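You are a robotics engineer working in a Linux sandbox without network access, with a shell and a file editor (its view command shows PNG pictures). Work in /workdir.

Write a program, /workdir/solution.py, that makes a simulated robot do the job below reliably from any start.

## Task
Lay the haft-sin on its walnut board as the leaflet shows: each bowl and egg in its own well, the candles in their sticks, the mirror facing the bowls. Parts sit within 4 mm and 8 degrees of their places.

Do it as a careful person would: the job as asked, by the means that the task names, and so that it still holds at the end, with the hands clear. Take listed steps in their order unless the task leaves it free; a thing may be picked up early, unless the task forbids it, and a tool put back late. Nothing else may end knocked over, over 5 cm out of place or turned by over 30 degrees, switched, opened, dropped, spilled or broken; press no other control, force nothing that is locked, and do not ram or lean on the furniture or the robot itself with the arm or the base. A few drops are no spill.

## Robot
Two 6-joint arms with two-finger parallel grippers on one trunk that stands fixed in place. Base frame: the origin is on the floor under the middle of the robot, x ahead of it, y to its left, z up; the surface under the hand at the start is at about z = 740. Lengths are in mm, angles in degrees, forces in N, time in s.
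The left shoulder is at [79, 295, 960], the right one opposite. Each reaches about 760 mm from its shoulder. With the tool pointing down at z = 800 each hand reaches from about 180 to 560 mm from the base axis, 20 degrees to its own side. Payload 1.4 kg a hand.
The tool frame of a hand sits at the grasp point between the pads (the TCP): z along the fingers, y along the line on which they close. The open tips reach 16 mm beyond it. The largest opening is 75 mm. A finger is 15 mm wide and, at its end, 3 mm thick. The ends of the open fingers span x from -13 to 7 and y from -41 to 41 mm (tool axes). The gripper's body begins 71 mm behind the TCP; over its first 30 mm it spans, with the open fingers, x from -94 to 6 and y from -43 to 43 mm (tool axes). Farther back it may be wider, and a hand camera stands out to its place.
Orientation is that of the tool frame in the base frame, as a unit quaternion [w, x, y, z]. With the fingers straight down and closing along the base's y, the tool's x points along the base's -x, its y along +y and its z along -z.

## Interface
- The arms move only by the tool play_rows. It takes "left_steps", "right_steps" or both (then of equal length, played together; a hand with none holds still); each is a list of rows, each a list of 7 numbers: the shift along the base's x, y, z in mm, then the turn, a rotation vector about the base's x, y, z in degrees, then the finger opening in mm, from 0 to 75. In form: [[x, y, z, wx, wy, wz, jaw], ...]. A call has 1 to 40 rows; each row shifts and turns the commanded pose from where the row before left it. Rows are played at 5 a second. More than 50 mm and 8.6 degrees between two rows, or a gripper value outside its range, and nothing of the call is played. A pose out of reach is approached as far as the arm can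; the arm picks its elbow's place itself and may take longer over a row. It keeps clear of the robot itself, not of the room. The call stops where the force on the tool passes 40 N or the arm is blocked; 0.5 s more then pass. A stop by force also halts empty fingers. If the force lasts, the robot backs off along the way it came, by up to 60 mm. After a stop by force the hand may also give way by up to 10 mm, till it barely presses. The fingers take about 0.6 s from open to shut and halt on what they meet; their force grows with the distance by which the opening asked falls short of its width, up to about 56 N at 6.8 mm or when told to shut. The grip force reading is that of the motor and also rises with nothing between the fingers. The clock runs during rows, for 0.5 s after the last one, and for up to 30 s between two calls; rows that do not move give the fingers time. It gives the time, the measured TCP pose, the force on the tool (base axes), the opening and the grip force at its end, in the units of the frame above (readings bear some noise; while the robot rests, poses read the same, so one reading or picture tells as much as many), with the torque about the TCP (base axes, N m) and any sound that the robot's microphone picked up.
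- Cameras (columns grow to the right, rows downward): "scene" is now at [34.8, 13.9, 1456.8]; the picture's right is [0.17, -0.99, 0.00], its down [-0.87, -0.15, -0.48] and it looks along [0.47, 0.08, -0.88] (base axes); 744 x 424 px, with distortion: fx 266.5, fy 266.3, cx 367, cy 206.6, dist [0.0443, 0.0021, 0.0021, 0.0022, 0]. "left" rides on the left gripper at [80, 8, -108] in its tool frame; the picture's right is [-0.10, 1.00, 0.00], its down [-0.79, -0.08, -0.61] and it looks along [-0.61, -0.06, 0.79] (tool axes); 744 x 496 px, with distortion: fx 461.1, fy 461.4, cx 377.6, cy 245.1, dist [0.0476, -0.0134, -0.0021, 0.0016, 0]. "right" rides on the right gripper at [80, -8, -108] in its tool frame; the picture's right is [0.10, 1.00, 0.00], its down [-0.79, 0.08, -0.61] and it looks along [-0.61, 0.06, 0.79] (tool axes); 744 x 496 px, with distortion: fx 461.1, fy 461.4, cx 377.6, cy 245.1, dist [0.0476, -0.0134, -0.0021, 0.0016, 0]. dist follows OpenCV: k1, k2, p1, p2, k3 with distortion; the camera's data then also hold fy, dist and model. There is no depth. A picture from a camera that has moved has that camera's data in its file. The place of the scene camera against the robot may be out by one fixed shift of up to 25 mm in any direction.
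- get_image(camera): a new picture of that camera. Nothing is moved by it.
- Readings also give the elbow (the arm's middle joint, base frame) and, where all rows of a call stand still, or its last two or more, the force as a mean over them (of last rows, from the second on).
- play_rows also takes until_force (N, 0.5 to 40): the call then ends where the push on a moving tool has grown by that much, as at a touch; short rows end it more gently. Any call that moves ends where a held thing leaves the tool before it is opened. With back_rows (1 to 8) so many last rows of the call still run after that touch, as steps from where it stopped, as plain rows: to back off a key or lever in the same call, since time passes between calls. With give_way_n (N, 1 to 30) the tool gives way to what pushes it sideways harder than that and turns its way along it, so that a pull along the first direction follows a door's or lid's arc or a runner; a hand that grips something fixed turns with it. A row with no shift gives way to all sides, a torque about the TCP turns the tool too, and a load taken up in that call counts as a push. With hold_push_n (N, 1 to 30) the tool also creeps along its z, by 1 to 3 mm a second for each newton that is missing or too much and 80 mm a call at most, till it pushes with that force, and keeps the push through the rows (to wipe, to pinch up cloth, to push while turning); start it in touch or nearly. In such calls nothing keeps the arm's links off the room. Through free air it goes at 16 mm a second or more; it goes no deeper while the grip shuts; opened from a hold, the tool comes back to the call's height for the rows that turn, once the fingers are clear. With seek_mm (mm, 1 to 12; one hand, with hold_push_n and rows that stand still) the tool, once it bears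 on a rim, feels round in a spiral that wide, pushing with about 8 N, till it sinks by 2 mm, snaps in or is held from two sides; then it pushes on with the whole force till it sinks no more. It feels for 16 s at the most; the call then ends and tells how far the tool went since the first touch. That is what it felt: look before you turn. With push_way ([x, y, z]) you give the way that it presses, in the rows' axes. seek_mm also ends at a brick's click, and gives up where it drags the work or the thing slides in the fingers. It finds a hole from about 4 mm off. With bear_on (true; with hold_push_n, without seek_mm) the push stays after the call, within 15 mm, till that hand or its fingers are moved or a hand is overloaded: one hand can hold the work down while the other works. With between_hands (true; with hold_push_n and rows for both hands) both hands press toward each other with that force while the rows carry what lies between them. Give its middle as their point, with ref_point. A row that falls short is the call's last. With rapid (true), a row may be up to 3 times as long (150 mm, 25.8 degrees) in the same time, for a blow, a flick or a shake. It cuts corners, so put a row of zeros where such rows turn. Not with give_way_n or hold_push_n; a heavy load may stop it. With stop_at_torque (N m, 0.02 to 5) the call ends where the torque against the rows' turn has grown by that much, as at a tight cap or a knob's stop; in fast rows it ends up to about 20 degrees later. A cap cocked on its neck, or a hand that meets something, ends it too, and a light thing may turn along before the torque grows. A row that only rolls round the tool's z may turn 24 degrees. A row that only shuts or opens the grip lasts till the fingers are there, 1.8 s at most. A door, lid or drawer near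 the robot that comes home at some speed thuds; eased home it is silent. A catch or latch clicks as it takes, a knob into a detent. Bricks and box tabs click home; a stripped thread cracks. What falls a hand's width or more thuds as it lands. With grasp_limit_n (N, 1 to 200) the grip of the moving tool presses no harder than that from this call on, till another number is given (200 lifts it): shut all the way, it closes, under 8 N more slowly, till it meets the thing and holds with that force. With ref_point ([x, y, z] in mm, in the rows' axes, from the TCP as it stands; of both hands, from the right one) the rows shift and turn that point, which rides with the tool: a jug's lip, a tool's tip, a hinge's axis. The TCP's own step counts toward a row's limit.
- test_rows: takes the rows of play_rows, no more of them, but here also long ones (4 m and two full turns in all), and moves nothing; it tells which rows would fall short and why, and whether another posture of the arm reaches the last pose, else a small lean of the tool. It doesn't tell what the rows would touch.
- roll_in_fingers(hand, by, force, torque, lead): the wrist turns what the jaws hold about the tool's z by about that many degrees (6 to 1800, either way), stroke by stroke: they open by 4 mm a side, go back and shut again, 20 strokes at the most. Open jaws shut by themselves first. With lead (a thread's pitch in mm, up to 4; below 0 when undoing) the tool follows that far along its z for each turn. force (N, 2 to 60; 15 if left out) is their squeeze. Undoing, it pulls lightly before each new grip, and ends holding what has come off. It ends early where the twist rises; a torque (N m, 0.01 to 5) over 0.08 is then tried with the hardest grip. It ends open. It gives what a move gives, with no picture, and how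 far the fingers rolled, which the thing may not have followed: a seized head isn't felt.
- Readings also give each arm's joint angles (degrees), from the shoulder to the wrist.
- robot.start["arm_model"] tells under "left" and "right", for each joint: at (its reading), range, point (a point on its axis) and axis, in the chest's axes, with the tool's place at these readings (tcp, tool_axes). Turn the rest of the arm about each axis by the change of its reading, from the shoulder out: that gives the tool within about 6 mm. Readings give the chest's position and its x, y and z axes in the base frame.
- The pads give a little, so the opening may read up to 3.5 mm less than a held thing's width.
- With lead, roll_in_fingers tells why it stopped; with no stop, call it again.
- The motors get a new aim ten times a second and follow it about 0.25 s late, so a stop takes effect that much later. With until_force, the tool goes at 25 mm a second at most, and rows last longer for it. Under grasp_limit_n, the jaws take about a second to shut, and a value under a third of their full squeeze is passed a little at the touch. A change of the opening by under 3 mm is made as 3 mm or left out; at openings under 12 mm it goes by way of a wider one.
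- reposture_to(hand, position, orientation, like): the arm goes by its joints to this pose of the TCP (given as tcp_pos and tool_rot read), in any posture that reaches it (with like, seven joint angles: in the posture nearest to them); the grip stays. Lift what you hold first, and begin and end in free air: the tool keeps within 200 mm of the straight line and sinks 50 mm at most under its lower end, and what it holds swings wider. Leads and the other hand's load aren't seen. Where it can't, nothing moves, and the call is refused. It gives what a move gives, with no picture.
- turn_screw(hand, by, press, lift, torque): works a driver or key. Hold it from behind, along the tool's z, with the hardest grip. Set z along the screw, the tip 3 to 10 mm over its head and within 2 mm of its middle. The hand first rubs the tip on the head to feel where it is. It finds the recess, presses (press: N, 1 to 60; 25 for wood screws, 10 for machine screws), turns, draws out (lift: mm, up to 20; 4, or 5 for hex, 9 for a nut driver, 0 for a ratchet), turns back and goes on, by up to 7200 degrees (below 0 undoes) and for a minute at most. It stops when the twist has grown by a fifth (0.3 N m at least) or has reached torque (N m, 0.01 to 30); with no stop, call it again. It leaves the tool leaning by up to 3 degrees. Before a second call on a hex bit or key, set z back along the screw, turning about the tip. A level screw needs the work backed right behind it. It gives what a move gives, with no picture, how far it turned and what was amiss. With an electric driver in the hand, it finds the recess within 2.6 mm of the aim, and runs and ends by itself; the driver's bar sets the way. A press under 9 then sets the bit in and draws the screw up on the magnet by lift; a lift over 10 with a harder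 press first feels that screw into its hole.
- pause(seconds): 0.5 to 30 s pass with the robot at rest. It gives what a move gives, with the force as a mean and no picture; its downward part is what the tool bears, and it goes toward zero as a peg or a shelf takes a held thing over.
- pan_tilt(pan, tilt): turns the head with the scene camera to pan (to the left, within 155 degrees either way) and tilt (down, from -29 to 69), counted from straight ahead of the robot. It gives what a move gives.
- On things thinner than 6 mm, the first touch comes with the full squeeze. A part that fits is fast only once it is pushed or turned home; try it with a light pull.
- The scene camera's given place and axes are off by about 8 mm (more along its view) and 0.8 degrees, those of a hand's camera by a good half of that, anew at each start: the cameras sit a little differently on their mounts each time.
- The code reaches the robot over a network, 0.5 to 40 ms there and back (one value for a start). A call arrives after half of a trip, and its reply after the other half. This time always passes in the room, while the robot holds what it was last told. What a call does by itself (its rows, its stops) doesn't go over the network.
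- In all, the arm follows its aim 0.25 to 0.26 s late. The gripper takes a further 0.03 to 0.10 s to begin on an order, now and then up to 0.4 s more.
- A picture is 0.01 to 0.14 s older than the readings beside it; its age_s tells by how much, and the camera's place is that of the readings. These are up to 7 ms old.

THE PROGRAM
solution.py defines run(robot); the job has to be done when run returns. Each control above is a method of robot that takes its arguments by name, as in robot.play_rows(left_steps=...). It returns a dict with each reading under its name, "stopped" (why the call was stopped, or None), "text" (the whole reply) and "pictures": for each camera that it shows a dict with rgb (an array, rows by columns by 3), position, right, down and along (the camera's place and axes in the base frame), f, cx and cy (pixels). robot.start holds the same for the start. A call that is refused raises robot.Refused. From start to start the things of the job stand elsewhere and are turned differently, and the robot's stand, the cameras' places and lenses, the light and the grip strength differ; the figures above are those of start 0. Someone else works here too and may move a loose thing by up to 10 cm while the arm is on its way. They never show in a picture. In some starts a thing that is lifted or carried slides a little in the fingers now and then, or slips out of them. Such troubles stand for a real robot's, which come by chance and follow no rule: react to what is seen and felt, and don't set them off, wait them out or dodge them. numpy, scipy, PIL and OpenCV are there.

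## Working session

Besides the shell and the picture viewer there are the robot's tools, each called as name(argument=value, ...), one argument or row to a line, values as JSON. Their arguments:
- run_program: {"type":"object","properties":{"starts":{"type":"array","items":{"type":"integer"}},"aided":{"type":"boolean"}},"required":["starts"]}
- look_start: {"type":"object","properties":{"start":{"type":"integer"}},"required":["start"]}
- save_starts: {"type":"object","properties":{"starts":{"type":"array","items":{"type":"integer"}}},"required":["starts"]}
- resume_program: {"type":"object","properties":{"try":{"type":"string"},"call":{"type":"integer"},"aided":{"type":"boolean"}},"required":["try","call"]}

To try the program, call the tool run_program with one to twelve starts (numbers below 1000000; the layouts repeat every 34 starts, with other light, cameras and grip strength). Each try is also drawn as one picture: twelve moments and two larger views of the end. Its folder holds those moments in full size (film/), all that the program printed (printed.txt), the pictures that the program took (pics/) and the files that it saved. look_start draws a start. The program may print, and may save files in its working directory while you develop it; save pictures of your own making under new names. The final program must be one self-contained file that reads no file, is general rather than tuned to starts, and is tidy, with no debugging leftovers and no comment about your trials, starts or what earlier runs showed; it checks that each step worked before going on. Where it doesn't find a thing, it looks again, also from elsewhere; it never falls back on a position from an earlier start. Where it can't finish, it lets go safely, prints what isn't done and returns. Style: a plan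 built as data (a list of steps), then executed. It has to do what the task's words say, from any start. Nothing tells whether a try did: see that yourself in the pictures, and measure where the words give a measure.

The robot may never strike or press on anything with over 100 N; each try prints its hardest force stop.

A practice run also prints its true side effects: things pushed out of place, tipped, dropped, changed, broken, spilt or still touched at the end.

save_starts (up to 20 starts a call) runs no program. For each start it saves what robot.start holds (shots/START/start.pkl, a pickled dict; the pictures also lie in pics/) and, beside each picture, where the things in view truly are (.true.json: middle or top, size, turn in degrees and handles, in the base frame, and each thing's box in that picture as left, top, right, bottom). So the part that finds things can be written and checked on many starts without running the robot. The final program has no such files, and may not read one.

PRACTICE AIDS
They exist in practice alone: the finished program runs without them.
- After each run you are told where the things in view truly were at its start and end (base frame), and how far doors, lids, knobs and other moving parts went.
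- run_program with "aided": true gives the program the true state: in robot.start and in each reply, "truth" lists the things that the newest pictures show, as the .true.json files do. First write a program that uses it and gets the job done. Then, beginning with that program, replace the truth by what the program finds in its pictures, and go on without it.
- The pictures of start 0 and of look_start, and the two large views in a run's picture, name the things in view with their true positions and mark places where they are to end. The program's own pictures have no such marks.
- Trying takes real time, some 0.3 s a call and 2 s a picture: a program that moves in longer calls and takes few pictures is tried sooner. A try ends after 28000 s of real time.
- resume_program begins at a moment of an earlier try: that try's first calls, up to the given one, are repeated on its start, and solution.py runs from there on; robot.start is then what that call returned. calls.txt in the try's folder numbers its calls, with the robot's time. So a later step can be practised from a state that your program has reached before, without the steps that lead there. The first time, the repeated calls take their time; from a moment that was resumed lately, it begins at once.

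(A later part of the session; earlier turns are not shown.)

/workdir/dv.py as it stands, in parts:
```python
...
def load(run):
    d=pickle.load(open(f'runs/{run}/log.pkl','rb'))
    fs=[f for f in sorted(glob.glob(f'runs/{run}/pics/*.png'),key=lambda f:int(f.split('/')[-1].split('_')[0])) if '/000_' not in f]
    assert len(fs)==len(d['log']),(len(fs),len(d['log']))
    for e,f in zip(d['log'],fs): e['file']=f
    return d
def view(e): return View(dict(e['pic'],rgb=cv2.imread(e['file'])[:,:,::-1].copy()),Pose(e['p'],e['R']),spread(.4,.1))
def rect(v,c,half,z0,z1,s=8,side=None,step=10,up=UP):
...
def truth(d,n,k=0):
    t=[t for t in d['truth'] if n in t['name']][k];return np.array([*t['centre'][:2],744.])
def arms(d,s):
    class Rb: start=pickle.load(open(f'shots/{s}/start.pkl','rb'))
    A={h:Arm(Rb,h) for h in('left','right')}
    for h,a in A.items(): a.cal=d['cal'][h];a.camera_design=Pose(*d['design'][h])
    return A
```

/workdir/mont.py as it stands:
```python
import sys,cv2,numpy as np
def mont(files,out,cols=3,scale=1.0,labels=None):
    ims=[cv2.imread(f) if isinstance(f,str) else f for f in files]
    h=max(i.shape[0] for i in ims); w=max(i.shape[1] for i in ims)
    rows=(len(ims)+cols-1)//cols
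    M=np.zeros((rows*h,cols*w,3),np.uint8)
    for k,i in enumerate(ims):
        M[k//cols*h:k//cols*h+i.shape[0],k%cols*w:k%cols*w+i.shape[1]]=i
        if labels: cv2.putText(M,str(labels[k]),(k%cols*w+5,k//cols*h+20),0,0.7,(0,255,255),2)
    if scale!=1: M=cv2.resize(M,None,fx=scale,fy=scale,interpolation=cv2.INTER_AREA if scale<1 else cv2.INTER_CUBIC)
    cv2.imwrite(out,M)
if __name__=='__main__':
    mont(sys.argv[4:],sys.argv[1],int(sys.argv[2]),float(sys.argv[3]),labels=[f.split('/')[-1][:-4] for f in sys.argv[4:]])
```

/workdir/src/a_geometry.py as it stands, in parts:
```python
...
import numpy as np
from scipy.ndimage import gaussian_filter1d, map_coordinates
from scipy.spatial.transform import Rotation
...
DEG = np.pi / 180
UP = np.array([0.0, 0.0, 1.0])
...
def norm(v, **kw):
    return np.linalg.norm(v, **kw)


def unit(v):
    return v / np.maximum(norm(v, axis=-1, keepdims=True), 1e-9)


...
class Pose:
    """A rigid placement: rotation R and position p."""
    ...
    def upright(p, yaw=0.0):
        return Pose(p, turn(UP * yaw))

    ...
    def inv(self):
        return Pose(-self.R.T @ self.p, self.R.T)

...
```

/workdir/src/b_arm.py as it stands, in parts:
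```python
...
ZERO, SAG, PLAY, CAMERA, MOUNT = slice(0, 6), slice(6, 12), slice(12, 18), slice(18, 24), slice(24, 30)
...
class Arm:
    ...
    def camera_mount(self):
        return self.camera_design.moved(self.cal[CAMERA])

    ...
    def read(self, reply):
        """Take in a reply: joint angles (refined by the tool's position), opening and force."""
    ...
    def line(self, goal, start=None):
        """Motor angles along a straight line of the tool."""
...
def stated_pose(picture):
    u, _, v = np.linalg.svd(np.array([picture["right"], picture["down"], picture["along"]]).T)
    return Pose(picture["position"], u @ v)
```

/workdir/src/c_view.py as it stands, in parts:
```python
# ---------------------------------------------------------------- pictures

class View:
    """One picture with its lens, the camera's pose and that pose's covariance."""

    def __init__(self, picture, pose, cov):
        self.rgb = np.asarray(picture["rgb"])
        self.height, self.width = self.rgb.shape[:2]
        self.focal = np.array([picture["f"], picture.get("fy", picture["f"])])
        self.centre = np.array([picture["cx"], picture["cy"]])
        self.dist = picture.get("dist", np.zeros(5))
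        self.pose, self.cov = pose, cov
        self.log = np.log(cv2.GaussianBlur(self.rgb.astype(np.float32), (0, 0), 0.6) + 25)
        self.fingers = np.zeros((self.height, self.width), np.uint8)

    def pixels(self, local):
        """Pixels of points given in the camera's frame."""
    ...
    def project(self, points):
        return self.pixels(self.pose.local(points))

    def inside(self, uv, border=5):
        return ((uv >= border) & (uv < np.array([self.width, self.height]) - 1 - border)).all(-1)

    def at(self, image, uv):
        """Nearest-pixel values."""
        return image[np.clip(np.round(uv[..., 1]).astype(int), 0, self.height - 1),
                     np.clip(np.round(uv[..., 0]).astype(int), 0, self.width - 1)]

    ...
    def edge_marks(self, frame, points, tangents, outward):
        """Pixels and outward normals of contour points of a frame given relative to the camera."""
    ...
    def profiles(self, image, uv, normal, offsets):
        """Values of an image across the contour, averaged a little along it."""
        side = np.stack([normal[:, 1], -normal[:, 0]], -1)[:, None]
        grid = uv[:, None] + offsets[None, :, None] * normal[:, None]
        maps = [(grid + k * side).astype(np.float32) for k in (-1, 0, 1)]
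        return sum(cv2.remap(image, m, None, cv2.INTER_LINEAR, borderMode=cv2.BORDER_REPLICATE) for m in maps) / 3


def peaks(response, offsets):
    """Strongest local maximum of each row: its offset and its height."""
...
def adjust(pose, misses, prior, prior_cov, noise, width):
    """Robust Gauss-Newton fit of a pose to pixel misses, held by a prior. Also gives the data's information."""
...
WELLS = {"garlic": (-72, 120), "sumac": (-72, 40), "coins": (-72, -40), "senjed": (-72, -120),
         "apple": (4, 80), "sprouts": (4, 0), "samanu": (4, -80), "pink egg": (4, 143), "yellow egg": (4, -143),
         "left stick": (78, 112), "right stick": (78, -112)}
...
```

View /workdir/v/m.png

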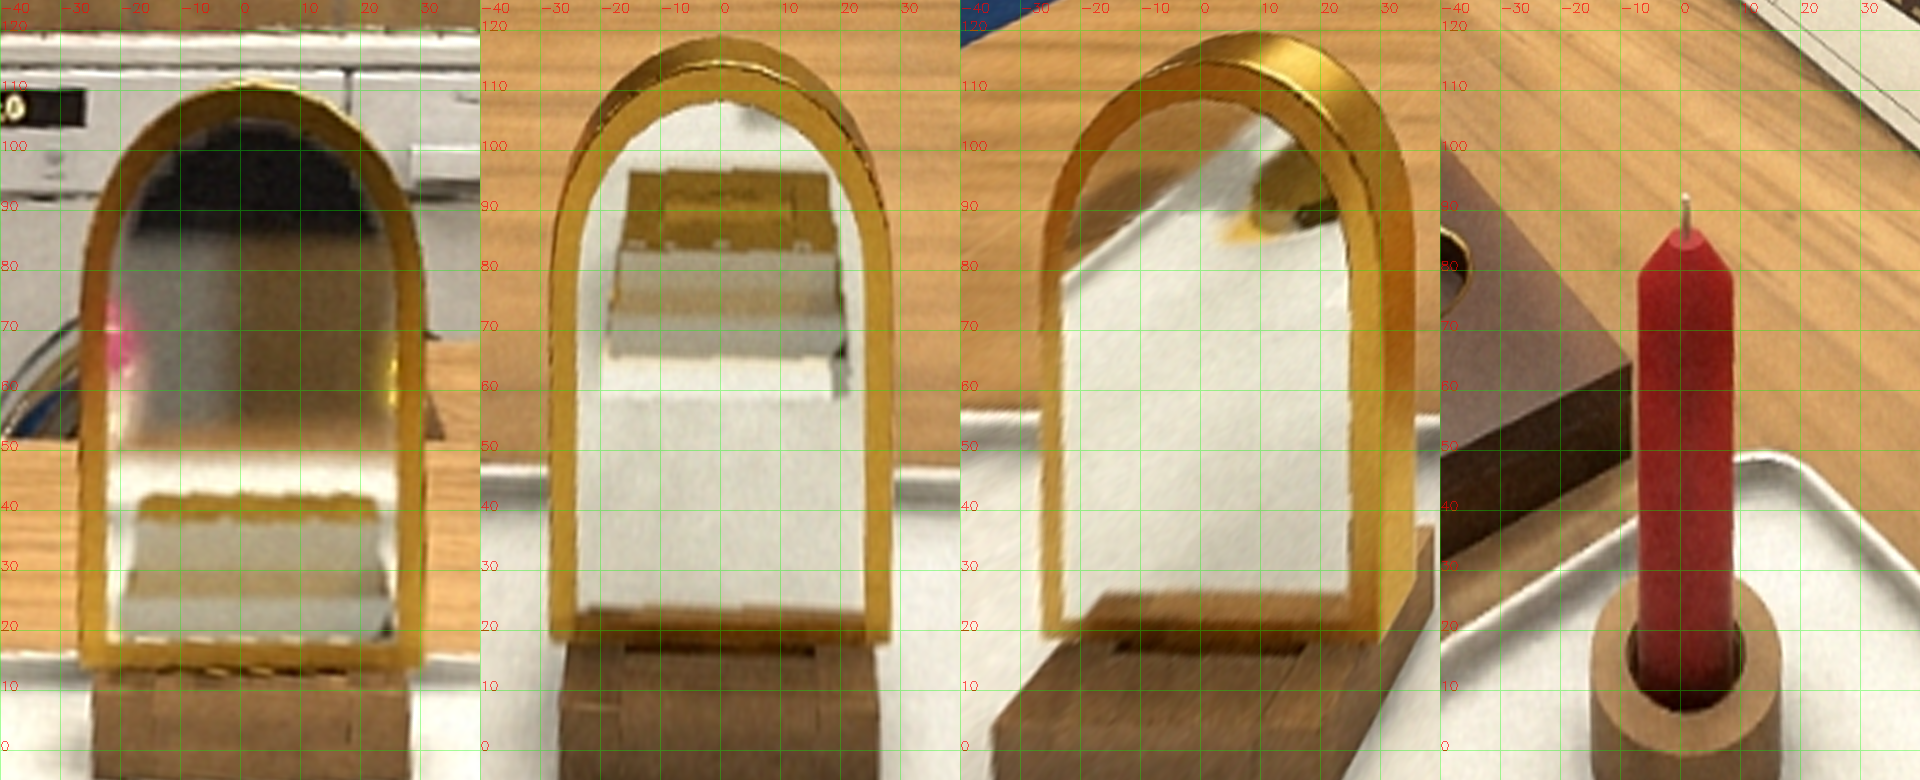

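```bash
cd /workdir; cat > t.py <<'E'
from dv import *
d=load('007_start33');L=d['log']
m=truth(d,'arched');c=truth(d,'red candle');f=truth(d,'mirror foot')
Y=np.array([0,1.,0]);X=np.array([1.,0,0])
B=[t for t in d['truth'] if 'board' in t['name']][0];board=Pose.upright(np.array(B['centre'])+[0,0,11],(B['yaw']+90)*DEG)
ims=[rect(view(L[55]),f+UP*23.5,35,-30,30,9,Y,5,X),rect(view(L[49]),f+UP*23.5,35,-30,30,9,Y,5,X),rect(view(L[56]),f+UP*23.5,35,-30,30,9,Y,5,X),
rect(view(L[55]),f-16*X,35,-15,45,9,Y,5),rect(view(L[55]),f-10*X,35,-15,45,9,Y,5),rect(view(L[57]),f-10*X,35,-15,45,9,Y,5)]
c=board([80,0,0])
for i in (1,3,34): ims.append(rect(view(L[i]),c,35,-30,30,9,board.R[:,1],5,board.R[:,0]))
mont(ims,'v/m.png',3,1)
E
python3 t.py
```

```text
(no output)
```

View /workdir/v/m.png

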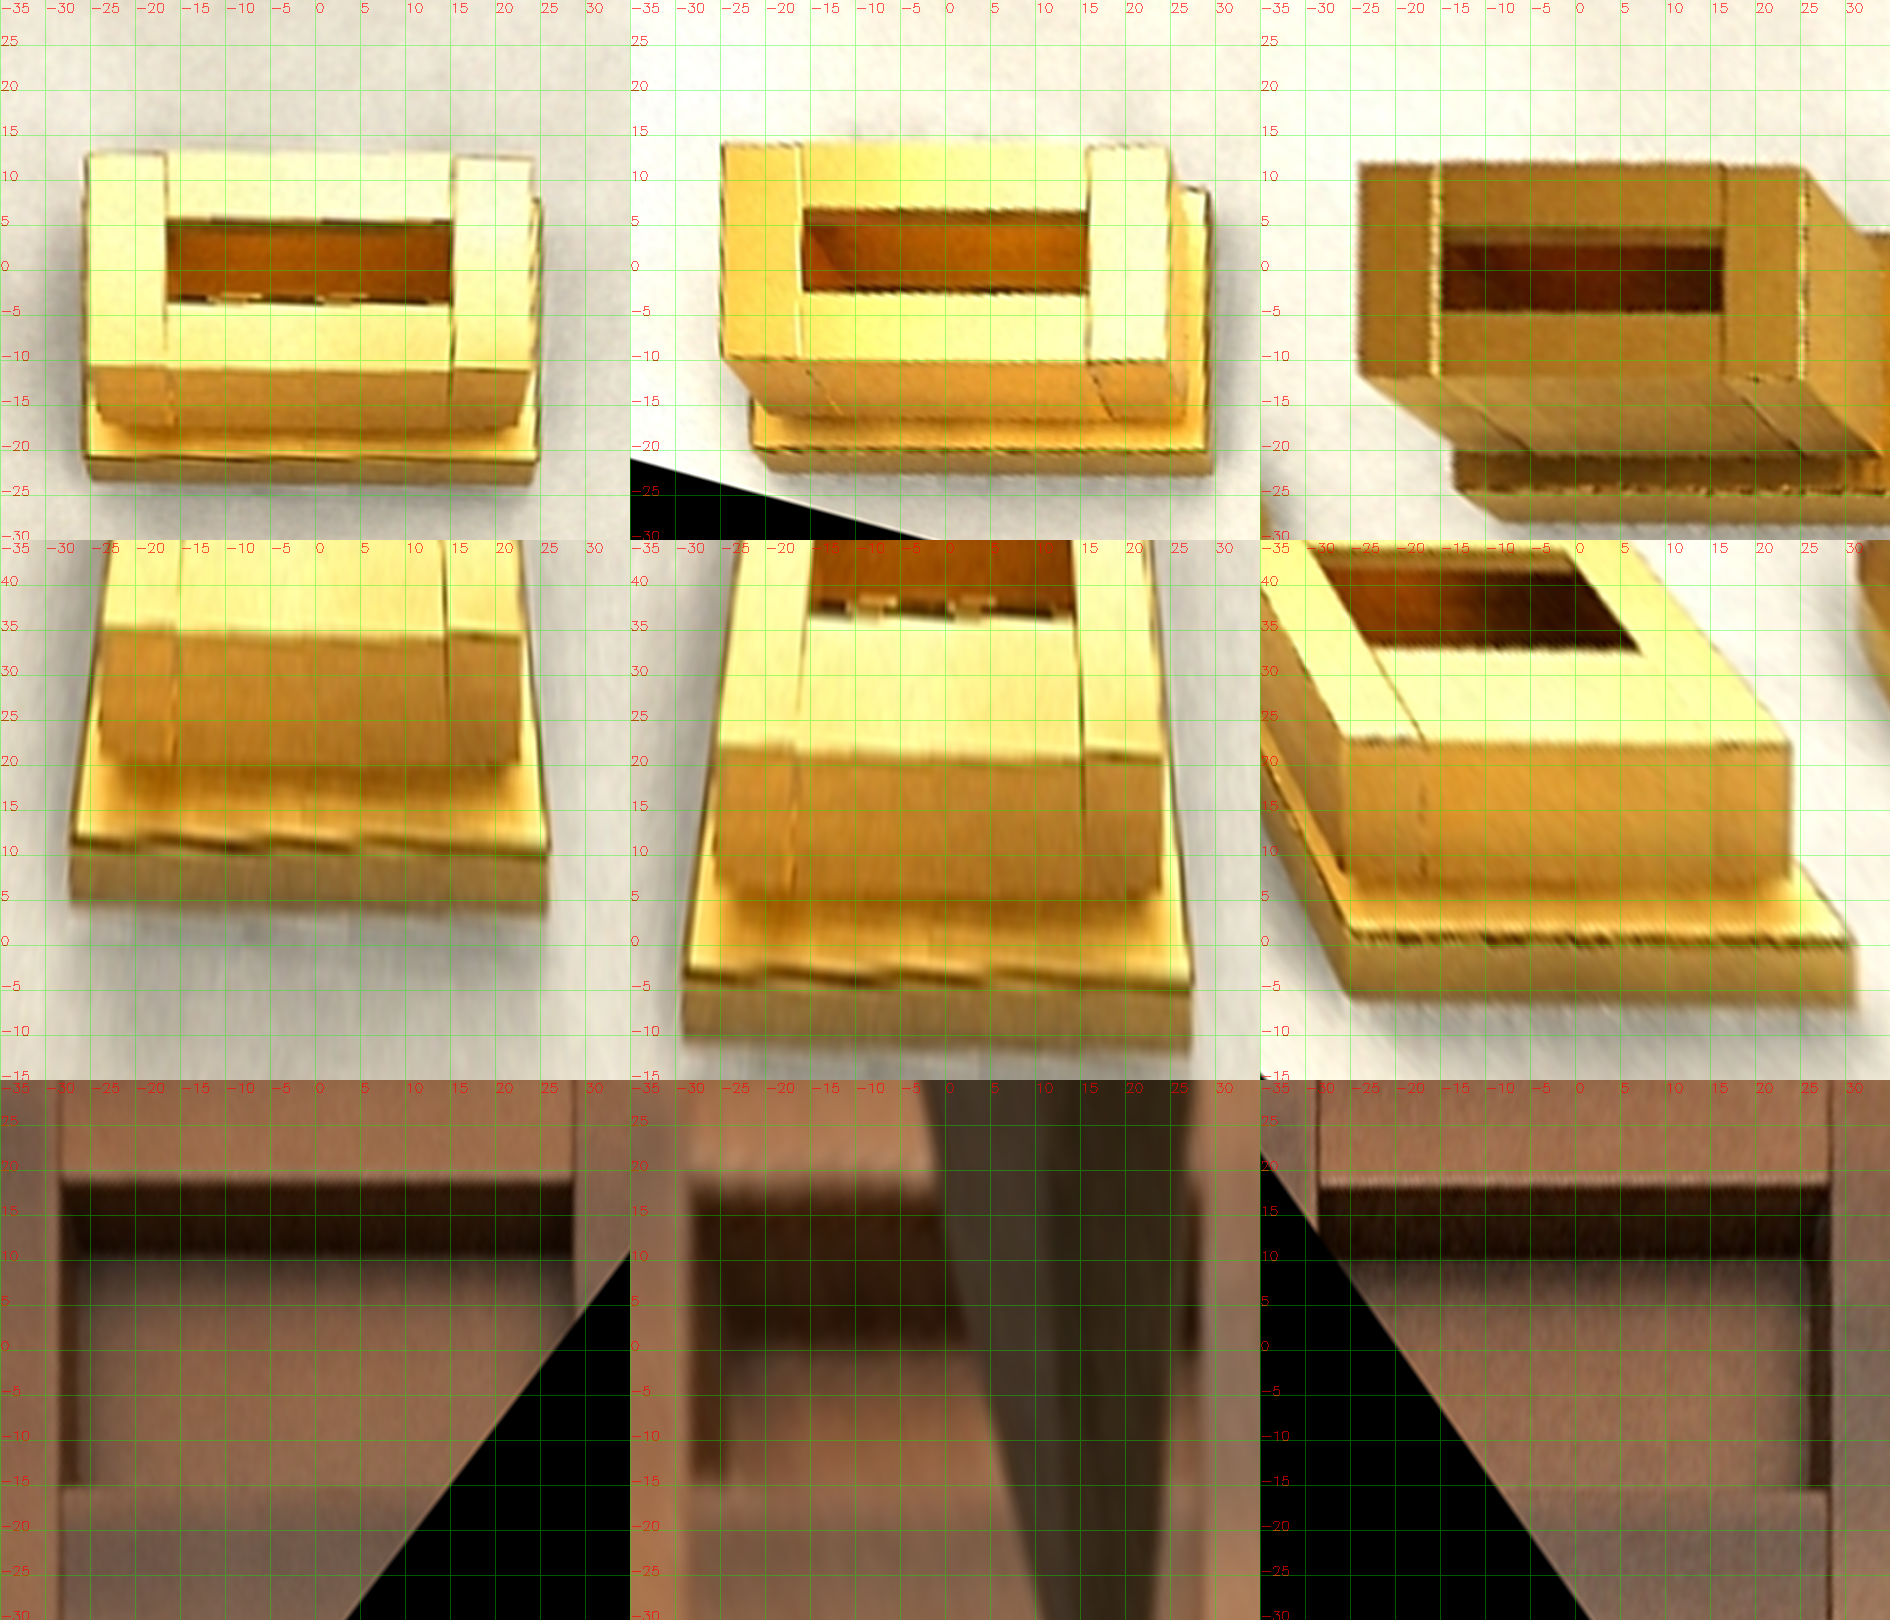

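```bash
cd /workdir; cat > t.py <<'E'
from dv import *
ims=[]
for s in (0,33,13):
    st=pickle.load(open(f'shots/{s}/start.pkl','rb'));pic=st['pictures']['scene'];v=View(pic,stated_pose(pic),None)
    for z in (860,890):
        X,Y=np.meshgrid(400-np.arange(600),500-np.arange(1000),indexing='ij')
        uv=v.project(np.stack([X,Y,0*X+z],-1)).astype(np.float32)
        im=cv2.remap(v.rgb[:,:,::-1],uv,None,cv2.INTER_CUBIC).copy()
        for x in range(-100,400,50): cv2.line(im,(0,400-x),(30,400-x),(0,255,0));cv2.line(im,(480,400-x),(520,400-x),(0,255,0));cv2.putText(im,str(x),(0,400-x),0,.5,(0,0,255),1)
        for y in(300,-300): cv2.circle(im,(500-y,340),36,(0,255,0))
        ims.append(im)
mont(ims,'v/m.png',2,.8)
E
python3 t.py
```

```text
(no output)
```

View /workdir/v/m.png

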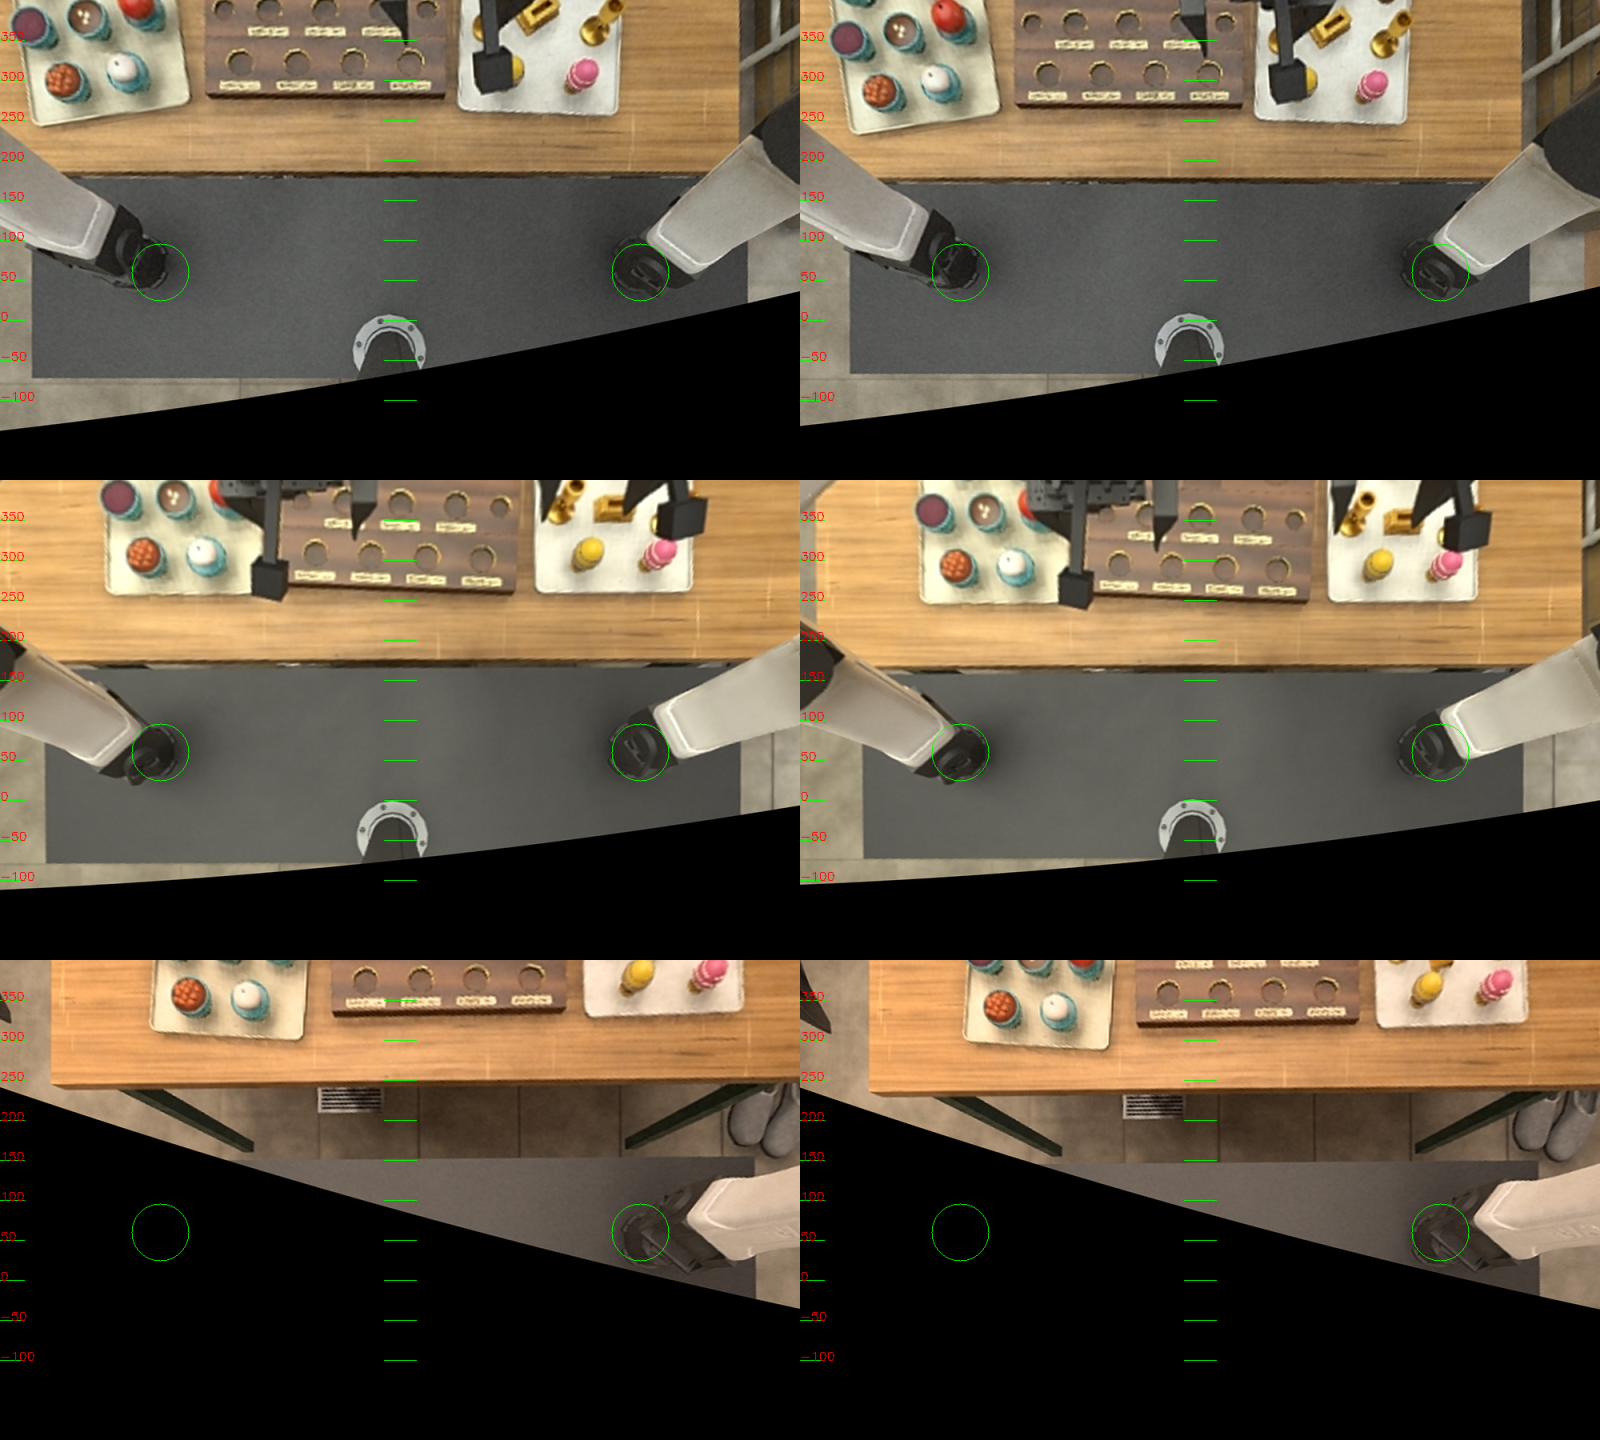

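```bash
cd /workdir; sed -i 's/^from scipy.ndimage import gaussian_filter1d, map_coordinates/from scipy.ndimage import gaussian_filter1d\nfrom scipy.optimize import linear_sum_assignment\nfrom scipy.spatial import ConvexHull/' src/a_geometry.py
cat > src/d_shapes.py <<'E'
# ---------------------------------------------------------------- shapes

class Piece:
    """A convex solid of one colour."""

    def __init__(self, points, colour=None, sharp=True):
        self.hull = ConvexHull(points)
        self.points, self.colour, self.sharp = self.hull.points[self.hull.vertices], colour, sharp
        self.planes = np.unique(np.round(self.hull.equations, 4), axis=0)

    def distance(self, points):
        """Distance of points from the solid, a little short near its edges; negative inside."""
        return (points @ self.planes[:, :3].T + self.planes[:, 3]).max(-1)

    def blocks(self, eye, points, grow):
        """Whether the solid lies between the eye and each point."""
        start = self.planes[:, :3] @ eye + self.planes[:, 3] - grow
        rate = (points - eye) @ self.planes[:, :3].T
        crossing = -start / np.where(np.abs(rate) < 1e-9, 1e-9, rate)
        enter, leave = np.where(rate < 0, crossing, 0).max(1), np.where(rate < 0, 1, crossing).min(1)
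        return enter < np.minimum(leave, 1)

    def edges(self):
        """Rows of point, tangent and both faces' normals along the solid's edges."""
        normals, rows = self.hull.equations[:, :3], []
        for face, neighbours in enumerate(self.hull.neighbors):
            for corner, other in enumerate(neighbours):
                if other > face and normals[face] @ normals[other] < 0.9999:
                    a, b = self.hull.points[np.delete(self.hull.simplices[face], corner)]
                    rows += [np.r_[p, unit(b - a), normals[face], normals[other]] for p in stitches(a, b)]
        return np.array(rows)

    def skin(self, spacing):
        """Points spread over the surface."""
        mix = np.array([(i, j, 12 - i - j) for i in range(13) for j in range(13 - i)]) / 12
        points = np.vstack([self.points, (mix @ self.hull.points[self.hull.simplices]).reshape(-1, 3)])
        return points[np.unique(np.round(points / spacing), axis=0, return_index=True)[1]]


def stitches(a, b):
    count = int(norm(b - a) / 2) + 1
    return a + (b - a) * (np.arange(count)[:, None] + 0.5) / count


def ring(radius, z, count=40):
    angle = np.arange(count) * 2 * np.pi / count
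    return np.c_[radius * np.cos(angle), radius * np.sin(angle), np.full(count, z)]


def lathe(colour, *profile, sharp=True):
    return Piece(np.vstack([ring(r, z, 40 if sharp else 16) for r, z in profile]), colour, sharp)


def box(xs, ys, zs, colour=None):
    return Piece([(x, y, z) for x in xs for y in ys for z in zs], colour)


def arch(x, radius, bottom):
    angle = np.linspace(0, np.pi, 21)
    outline = np.r_[[[radius, bottom]], np.c_[radius * np.cos(angle), 85.5 + radius * np.sin(angle)], [[-radius, bottom]]]
    return np.c_[np.full(len(outline), x), outline]


class Shape:
    """Convex pieces and lines drawn on them; the origin is in the middle of the underside."""

    def __init__(self, pieces, lines=()):
        self.pieces = pieces
        self.points = np.vstack([piece.points for piece in pieces])
        self.height, self.radius = self.points[:, 2].max(), norm(self.points[:, :2], axis=1).max()
        self.skin = np.vstack([piece.skin(7) for piece in pieces])
        rows = []
        for piece in pieces:
            if piece.sharp:
                edges = piece.edges()
                gaps = [other.distance(edges[:, :3]) for other in pieces if other is not piece]
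                rows.append(edges[np.min(gaps, axis=0) > 0.3])
        for loop, normal in lines:
            rows += [np.r_[p, unit(b - a), normal, 0, 0, 0] for a, b in zip(loop, np.roll(loop, 1, 0)) for p in stitches(a, b)]
        self.edges = np.vstack(rows)

    def contour(self, eye):
        """Points and tangents of the outlines and creases seen from the eye (in the shape's frame)."""
        points, tangents, first, second = np.split(self.edges, 4, axis=1)
        sight = unit(eye - points)
        a, b = (first * sight).sum(1), (second * sight).sum(1)
        crease = ((first * second).sum(1) < 0.3) & (np.minimum(a, b) >= 0) & (np.maximum(a, b) > 0.2)
        chosen = np.nonzero((a * b < 0) | crease)[0]
        for piece in self.pieces:
            chosen = chosen[~piece.blocks(eye, points[chosen], -0.25)]
        return points[chosen], tangents[chosen]


def bowl(*contents):
    return Shape([lathe("teal", (16.5, 0), (16.5, 10)), lathe("teal", (16.5, 10), (26.5, 19), (27, 34)),
                  lathe("contents", *contents, sharp=False)])


def egg(colour):
    return Shape([lathe("brass", (12.5, 0), (12.5, 8), (5, 13)),
                  lathe(colour, *[(19 * np.sin(a) * (1 + 0.1 * np.cos(a)), 37.5 - 25.5 * np.cos(a))
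                                  for a in np.linspace(0.15, 3, 14)])])


SHAPES = {
    "garlic": bowl((21, 34), (19, 46), (3, 57)), "apple": bowl((21, 34), (22, 48), (15, 63), (2, 70)),
    "sprouts": bowl((22, 34), (24, 60)), "senjed": bowl((24, 34), (20, 44), (8, 49)),
    "coins": bowl((23, 34), (14, 45)), "sumac": bowl((23, 34), (8, 41)), "samanu": bowl((23, 34), (10, 37)),
    "pink egg": egg("pink"), "yellow egg": egg("yellow"),
    "stick": Shape([lathe("brass", (20, 0), (20, 7), (5, 19)), lathe("brass", (5, 19), (8, 31), (5, 44), sharp=False),
                    lathe("brass", (5, 42), (13.3, 46), (13.3, 68))], [(ring(10, 68), UP)]),
    "candle": Shape([lathe("red", (8, 0), (8, 78), (3, 85)), lathe(None, (1, 85), (1, 92), sharp=False)]),
    "foot": Shape([box((-16, 16), (-27.5, 27.5), (0, 7), "brass"), box((-11.8, 11.8), (-24.8, 24.8), (7, 23.5), "brass")],
                  [(np.array([(-4.6, -15.7, 23.5), (-4.6, 15.7, 23.5), (4.6, 15.7, 23.5), (4.6, -15.7, 23.5)]), UP)]),
    "mirror": Shape([box((-3, 3), (-15, 15), (0, 18), "brass"), Piece(np.r_[arch(-4, 28.5, 18), arch(4, 28.5, 18)])],
                    [(arch(-4, 24, 22.5), (-1, 0, 0))]),
}

# The hand in its tool frame. A finger's pad lies in the plane y = 0; rows are z, x from, x to, thickness.
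FINGER = [Piece([(x, y, z) for z, back, front, thick in rows for x in (back, front) for y in (0, thick)])
          for rows in (((17, -11, 2, 3), (0, -22, 4, 6), (-20, -35, 5, 11)),
                       ((-20, -35, 5, 11), (-38, -58, 6, 21)), ((-38, -58, 6, 21), (-50, -97, 6, 30), (-67, -100, 6, 30)))]
HAND = [box((-97, 6), (-56, 56), (-105, -62)), Piece(np.r_[ring(34, -85, 12), ring(34, -205, 12)] + [-44, 0, 0]),
        box((-145, -44), (-36, 36), (-205, -133)), box((-15, 80), (-16, 16), (-128, -112)), box((66, 102), (-27, 27), (-135, -99))]
E
cat > src/e_fit.py <<'E'
# ---------------------------------------------------------------- fitting shapes to pictures

def outline(view, shape, pose, hidden):
    """The shape's contour where the picture can show it: points (own frame), pixels and normals."""
    points, tangents = shape.contour(pose.local(view.pose.p))
    uv, normal = view.edge_marks(view.pose.inv() @ pose, points, tangents, 0 * tangents)
    chosen = np.nonzero(view.inside(uv) & (view.at(hidden, uv) == 0))[0]
    chosen = chosen[~view.behind_fingers(pose(points[chosen]))]
    chosen = chosen[np.unique(np.round(uv[chosen] / 2.5), axis=0, return_index=True)[1]]
    return points[chosen], uv[chosen], normal[chosen]


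def slide(view, uv, normal, reach):
    """The shift within `reach` pixels at which a contour lies best on edges, and how well (0 to 1)."""
    maps, score = view.edge_maps, 0
    ways = np.round(np.arctan2(normal[:, 1], normal[:, 0]) / np.pi * len(maps)).astype(int) % len(maps)
    for way, (u, v) in zip(ways, np.round(uv).astype(int) + MARGIN):
        score = score + maps[way, v - reach:v + reach + 1, u - reach:u + reach + 1]
    shifts = np.moveaxis(np.mgrid[-reach:reach + 1, -reach:reach + 1][::-1], 0, -1).reshape(-1, 2)
    score = score.ravel() / len(uv) * (1 - 0.1 * (shifts ** 2).sum(1) / reach ** 2)
    return shifts[score.argmax()], score.max()


def snap(view, uv, normal, reach):
    """Offsets of the nearest clear edges along the normals, and their strength."""
    offsets = np.arange(-reach - 3, reach + 3.1, 0.5)
    slope = gaussian_filter1d(view.profiles(view.colours, uv, normal, offsets), 1.4, axis=1, order=1)
    response = 2 * norm(slope, axis=-1)[:, 5:-5]
    offsets = offsets[5:-5]
    crest = np.pad((response[:, 1:-1] >= response[:, :-2]) & (response[:, 1:-1] >= response[:, 2:]), ((0, 0), (1, 1)))
    merit = crest * np.tanh(response / 14) * np.exp(-0.7 * (offsets / reach) ** 2)
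    near = np.abs(offsets - offsets[merit.argmax(1)][:, None]) < 0.6
    return peaks(np.where(near, response, 0) * (merit.max(1) > 0)[:, None], offsets)


def fit_shape(sights, shape, prior, prior_cov, reach=8, start=None):
    """Fit a shape's pose to (view, hidden) pairs, searching `reach` pixels in the first; gives pose and share of edges found."""
    pose, share = start or prior, 0.0
    view, hidden = sights[0]
    points, uv, normal = outline(view, shape, pose, hidden)
    if len(points) < 15:
        return pose, share
    if reach:
        found = (uv + slide(view, uv, normal, reach)[0])[::4]
        pose, _ = adjust(pose, lambda p: (view.project(p(points[::4])) - found).ravel(), prior, prior_cov, 3.0, 5.0)
    for reach in (4, 2.5, 2):
        matches, count = [], 0
        for view, hidden in sights:
            points, uv, normal = outline(view, shape, pose, hidden)
            if len(points):
                shift, strength = snap(view, uv, normal, reach)
                good, count = strength > 4, count + len(points)
                matches.append((view, points[good], (uv + normal * shift[:, None])[good], normal[good]))
        if sum(len(match[1]) for match in matches) < 10:
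            return pose, 0.0

        def misses(p):
            return np.concatenate([((v.project(p(x)) - found) * n).sum(1) for v, x, found, n in matches])

        pose, _ = adjust(pose, misses, prior, prior_cov, 1.5, 0.7)
        share = (np.abs(misses(pose)) < 1.1).sum() / count
    return pose, share


def standing(shift, yaw=0.01, tilt=0.01, height=0.3):
    """Covariance of a thing that stands on a known level."""
    return np.diag(np.array([shift, shift, height, tilt * DEG, tilt * DEG, yaw * DEG]) ** 2)
E
python3 - <<'E'
p='/workdir/src/c_view.py';s=open(p).read()
s=s.replace('''class View:
    """One picture with its lens, the camera's pose and that pose's covariance."""

    def __init__(self, picture, pose, cov):
        self.rgb = np.asarray(picture["rgb"])
''','''MARGIN = 70


class View:
    """One picture with its lens, the camera's pose and, for a hand's camera, the fingers' frames as it sees them."""

    def __init__(self, picture, pose, fingers=()):
        self.rgb = np.asarray(picture["rgb"])
''').replace('''        self.pose, self.cov = pose, cov
        self.log = np.log(cv2.GaussianBlur(self.rgb.astype(np.float32), (0, 0), 0.6) + 25)
        self.fingers = np.zeros((self.height, self.width), np.uint8)
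''','''        self.pose, self.fingers = pose, fingers
        self.colours = cv2.GaussianBlur(self.rgb.astype(np.float32), (0, 0), 0.6)
        self.log = np.log(self.colours + 25)

    @cached_property
    def edge_maps(self):
        """How clearly an edge passes each pixel, for eight ways of its normal; padded by MARGIN."""
        smooth = cv2.GaussianBlur(self.colours, (0, 0), 0.8)
        gx, gy = (cv2.Sobel(smooth, cv2.CV_32F, *d) / 8 for d in ((1, 0), (0, 1)))
        xx, xy, yy = (cv2.GaussianBlur((a * b).sum(-1), (0, 0), 0.8) for a, b in ((gx, gx), (gx, gy), (gy, gy)))
        maps = [np.maximum((xx - yy) * np.cos(a) + 2 * xy * np.sin(a), 0) ** 2 / (xx + yy + 40) ** 2
                for a in np.arange(8, dtype=np.float32) * np.pi / 4]
        return np.pad(maps, ((0, 0), (MARGIN, MARGIN), (MARGIN, MARGIN)))

    def behind_fingers(self, points):
        local, blocked = self.pose.local(points), np.zeros(len(points), bool)
        for frame in self.fingers:
            for piece in FINGER:
                blocked |= piece.blocks(frame.local(np.zeros(3)), frame.local(local), 1.0)
        return blocked
''')
open(p,'w').write(s)
p='/workdir/src/a_geometry.py';s=open(p).read()
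s='from functools import cached_property\n\n'+s
open(p,'w').write(s)
p='/workdir/src/d_shapes.py';s=open(p).read()
s+='''

def finger_frames(tool, width):
    """Frames of both fingers; one is mirrored."""
    return [tool @ Pose((0, side * width / 2, 0), np.diag([1, side, 1])) for side in (1, -1)]


'''
open(p,'w').write(s)
E
cat > t.py <<'E'
from dv import *
d=load('007_start33');L=d['log'];A=arms(d,33)
ims=[]
for i in (55,16,10,49):
    e=L[i];a=A[e['cam']];v=view(e);v.fingers=finger_frames(a.camera_mount.inv(),e['width']);im=v.rgb[:,:,::-1].copy()
    for f in v.fingers:
        for p in FINGER:
            for u in v.pixels(f(p.edges()[:,:3])): cv2.circle(im,(int(u[0]),int(u[1])),1,(0,255,0))
    for p in HAND[:1]:
        for u in v.pixels(a.camera_mount.local(p.edges()[:,:3])): cv2.circle(im,(int(u[0]),int(u[1])),1,(0,0,255))
    print(a.cal[CAMERA],e['width'])
    ims.append(cv2.convertScaleAbs(im,alpha=1.6))
mont(ims,'v/m.png',2,1.2)
E
sed -i 's/Pose(e\[.p.\],e\[.R.\]),spread(.4,.1))/Pose(e["p"],e["R"]))/' dv.py; time python3 t.py
```

```text
[-0.67  1.87 -0.35  0.01 -0.01 -0.  ] 75.1
[ 2.15  3.01 -3.22  0.   -0.   -0.  ] 75.1
[ 2.15  3.01 -3.22  0.   -0.   -0.  ] 75.1
[-0.67  1.87 -0.35  0.01 -0.01 -0.  ] 75.1
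real	0m1.334s
user	0m1.642s
sys	0m0.133s
```

View /workdir/v/m.png

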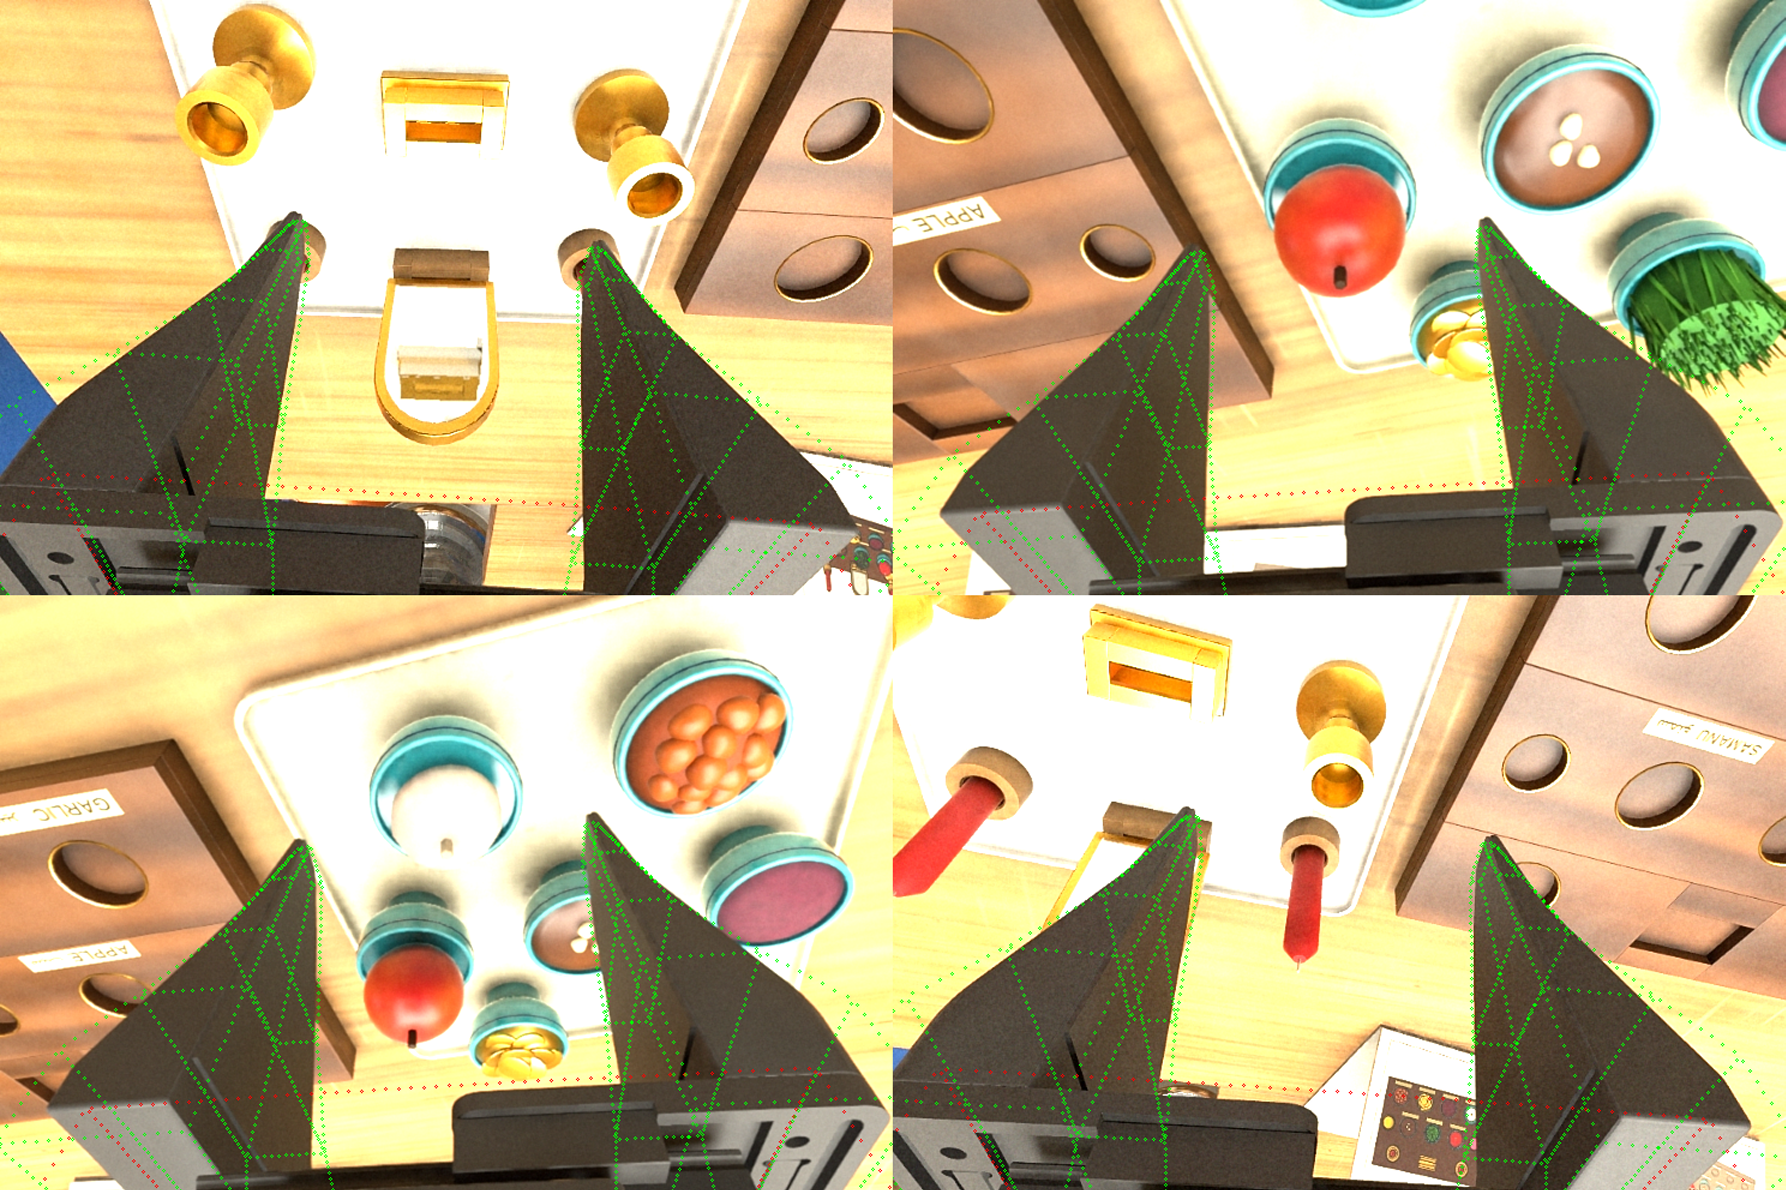

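```bash
cd /workdir; sed -i 's/((17, -11, 2, 3), (0, -22, 4, 6)/((17, -11, 4, 3), (0, -21, 5, 6)/' src/d_shapes.py
cat >> dv.py <<'E'
KIND={'garlic bowl':'garlic','sumac bowl':'sumac','coin bowl':'coins','oleaster bowl':'senjed','apple bowl':'apple','sprout bowl':'sprouts','pudding bowl':'samanu','pink painted egg ornament':'pink egg','yellow painted egg ornament':'yellow egg','brass candlestick':'stick','red candle':'candle','brass mirror foot':'foot','arched mirror':'mirror'}
def tpose(t):
    k=KIND[t['name']];return Pose.upright([*t['centre'][:2],t['foot_top_z'][0]],(t['yaw']+90)*DEG if k in('foot','mirror') else 0)
def crop(v,shape,pose,hid=None,S=460,col=(0,255,0)):
    if hid is None: hid=np.zeros((v.height,v.width),np.uint8)
    _,uv,n=outline(v,shape,pose,hid);al=v.project(pose(shape.points));c=(al.min(0)+al.max(0))/2;h=(al.max(0)-al.min(0)).max()/2+8;k=S/2/h
    im=cv2.warpAffine(v.rgb[:,:,::-1],np.array([[k,0,S/2-c[0]*k],[0,k,S/2-c[1]*k]]),(S,S),flags=cv2.INTER_CUBIC).copy()
    for u in (uv-c)*k+S/2: cv2.circle(im,(int(u[0]*16),int(u[1]*16)),16,col,-1,cv2.LINE_AA,4)
    return im
E
cat > t.py <<'E'
from dv import *
import time
d=load('007_start33');L=d['log'];A=arms(d,33)
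ims=[];lab=[]
for i in (11,14,17,20,23,26,29,44,45,47,50,51,53,54,55,56,58,59,60,62):
    e=L[i];a=A[e['cam']];v=view(e);v.fingers=finger_frames(a.camera_mount.inv(),e['width'])
    t=[t for t in d['truth'] if t['name']==(e['tag'] if i<61 else 'yellow painted egg ornament')][0];k=KIND[t['name']];P=tpose(t)
    hid=np.zeros((v.height,v.width),np.uint8);t0=time.time()
    p,sh=fit_shape([(v,hid)],SHAPES[k],P,standing(5,5 if k in('foot','mirror') else .01),16);dd=p-P
    print(i,k,dd[:3],dd[3:]/DEG,round(sh,2),round(time.time()-t0,2));ims.append(crop(v,SHAPES[k],p,S=380));lab.append(i)
mont(ims,'v/m.png',5,1,lab)
E
time python3 t.py
```

```text
11 garlic [-0.84 -2.7   0.04] [ 0. -0.  0.] 0.77 0.09
14 senjed [-1.16 -1.47 -0.01] [ 0. -0. -0.] 0.78 0.05
17 apple [-0.59 -2.12  0.08] [0. 0. 0.] 0.8 0.05
20 samanu [-0.37 -1.66  0.1 ] [ 0. -0. -0.] 0.72 0.05
23 sumac [-0.53 -1.63 -0.02] [ 0.  0. -0.] 0.64 0.06
26 coins [-0.24 -1.73  0.09] [ 0. -0.  0.] 0.7 0.05
29 sprouts [-0.07 -1.4   0.06] [ 0. -0. -0.] 0.77 0.05
44 pink egg [ 1.84 -1.41  0.14] [ 0.  0. -0.] 0.78 0.05
45 pink egg [ 3.07 -1.61  0.2 ] [-0.  0. -0.] 0.6 0.05
47 yellow egg [ 1.27 -1.47  0.09] [0. 0. 0.] 0.69 0.05
50 stick [ 1.03 -0.56 -0.3 ] [-0. -0. -0.] 0.78 0.05
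51 stick [ 1.61  0.27 -0.24] [ 0. -0. -0.] 0.68 0.05
53 candle [ 1.54 -0.04 -0.04] [ 0. -0.  0.] 0.74 0.05
54 candle [ 1.08 -0.11 -0.06] [-0. -0.  0.] 0.76 0.05
55 foot [ 1.18 -0.61 -0.02] [-0.   -0.    0.51] 0.9 0.05
56 foot [ 0.48 -0.11 -0.25] [ 0.   -0.    0.42] 0.88 0.05
58 mirror [ 0.6  -0.1  -0.33] [-0.    0.    0.32] 0.6 0.06
59 mirror [-0.66  1.82 -0.04] [ 0.   -0.    1.21] 0.64 0.06
60 mirror [ 1.03 -1.13 -0.1 ] [-0.   -0.   -0.61] 0.63 0.06
62 yellow egg [-3.48 -0.32  0.1 ] [ 0. -0. -0.] 0.66 0.05
real	0m2.780s
user	0m3.013s
sys	0m0.248s
```

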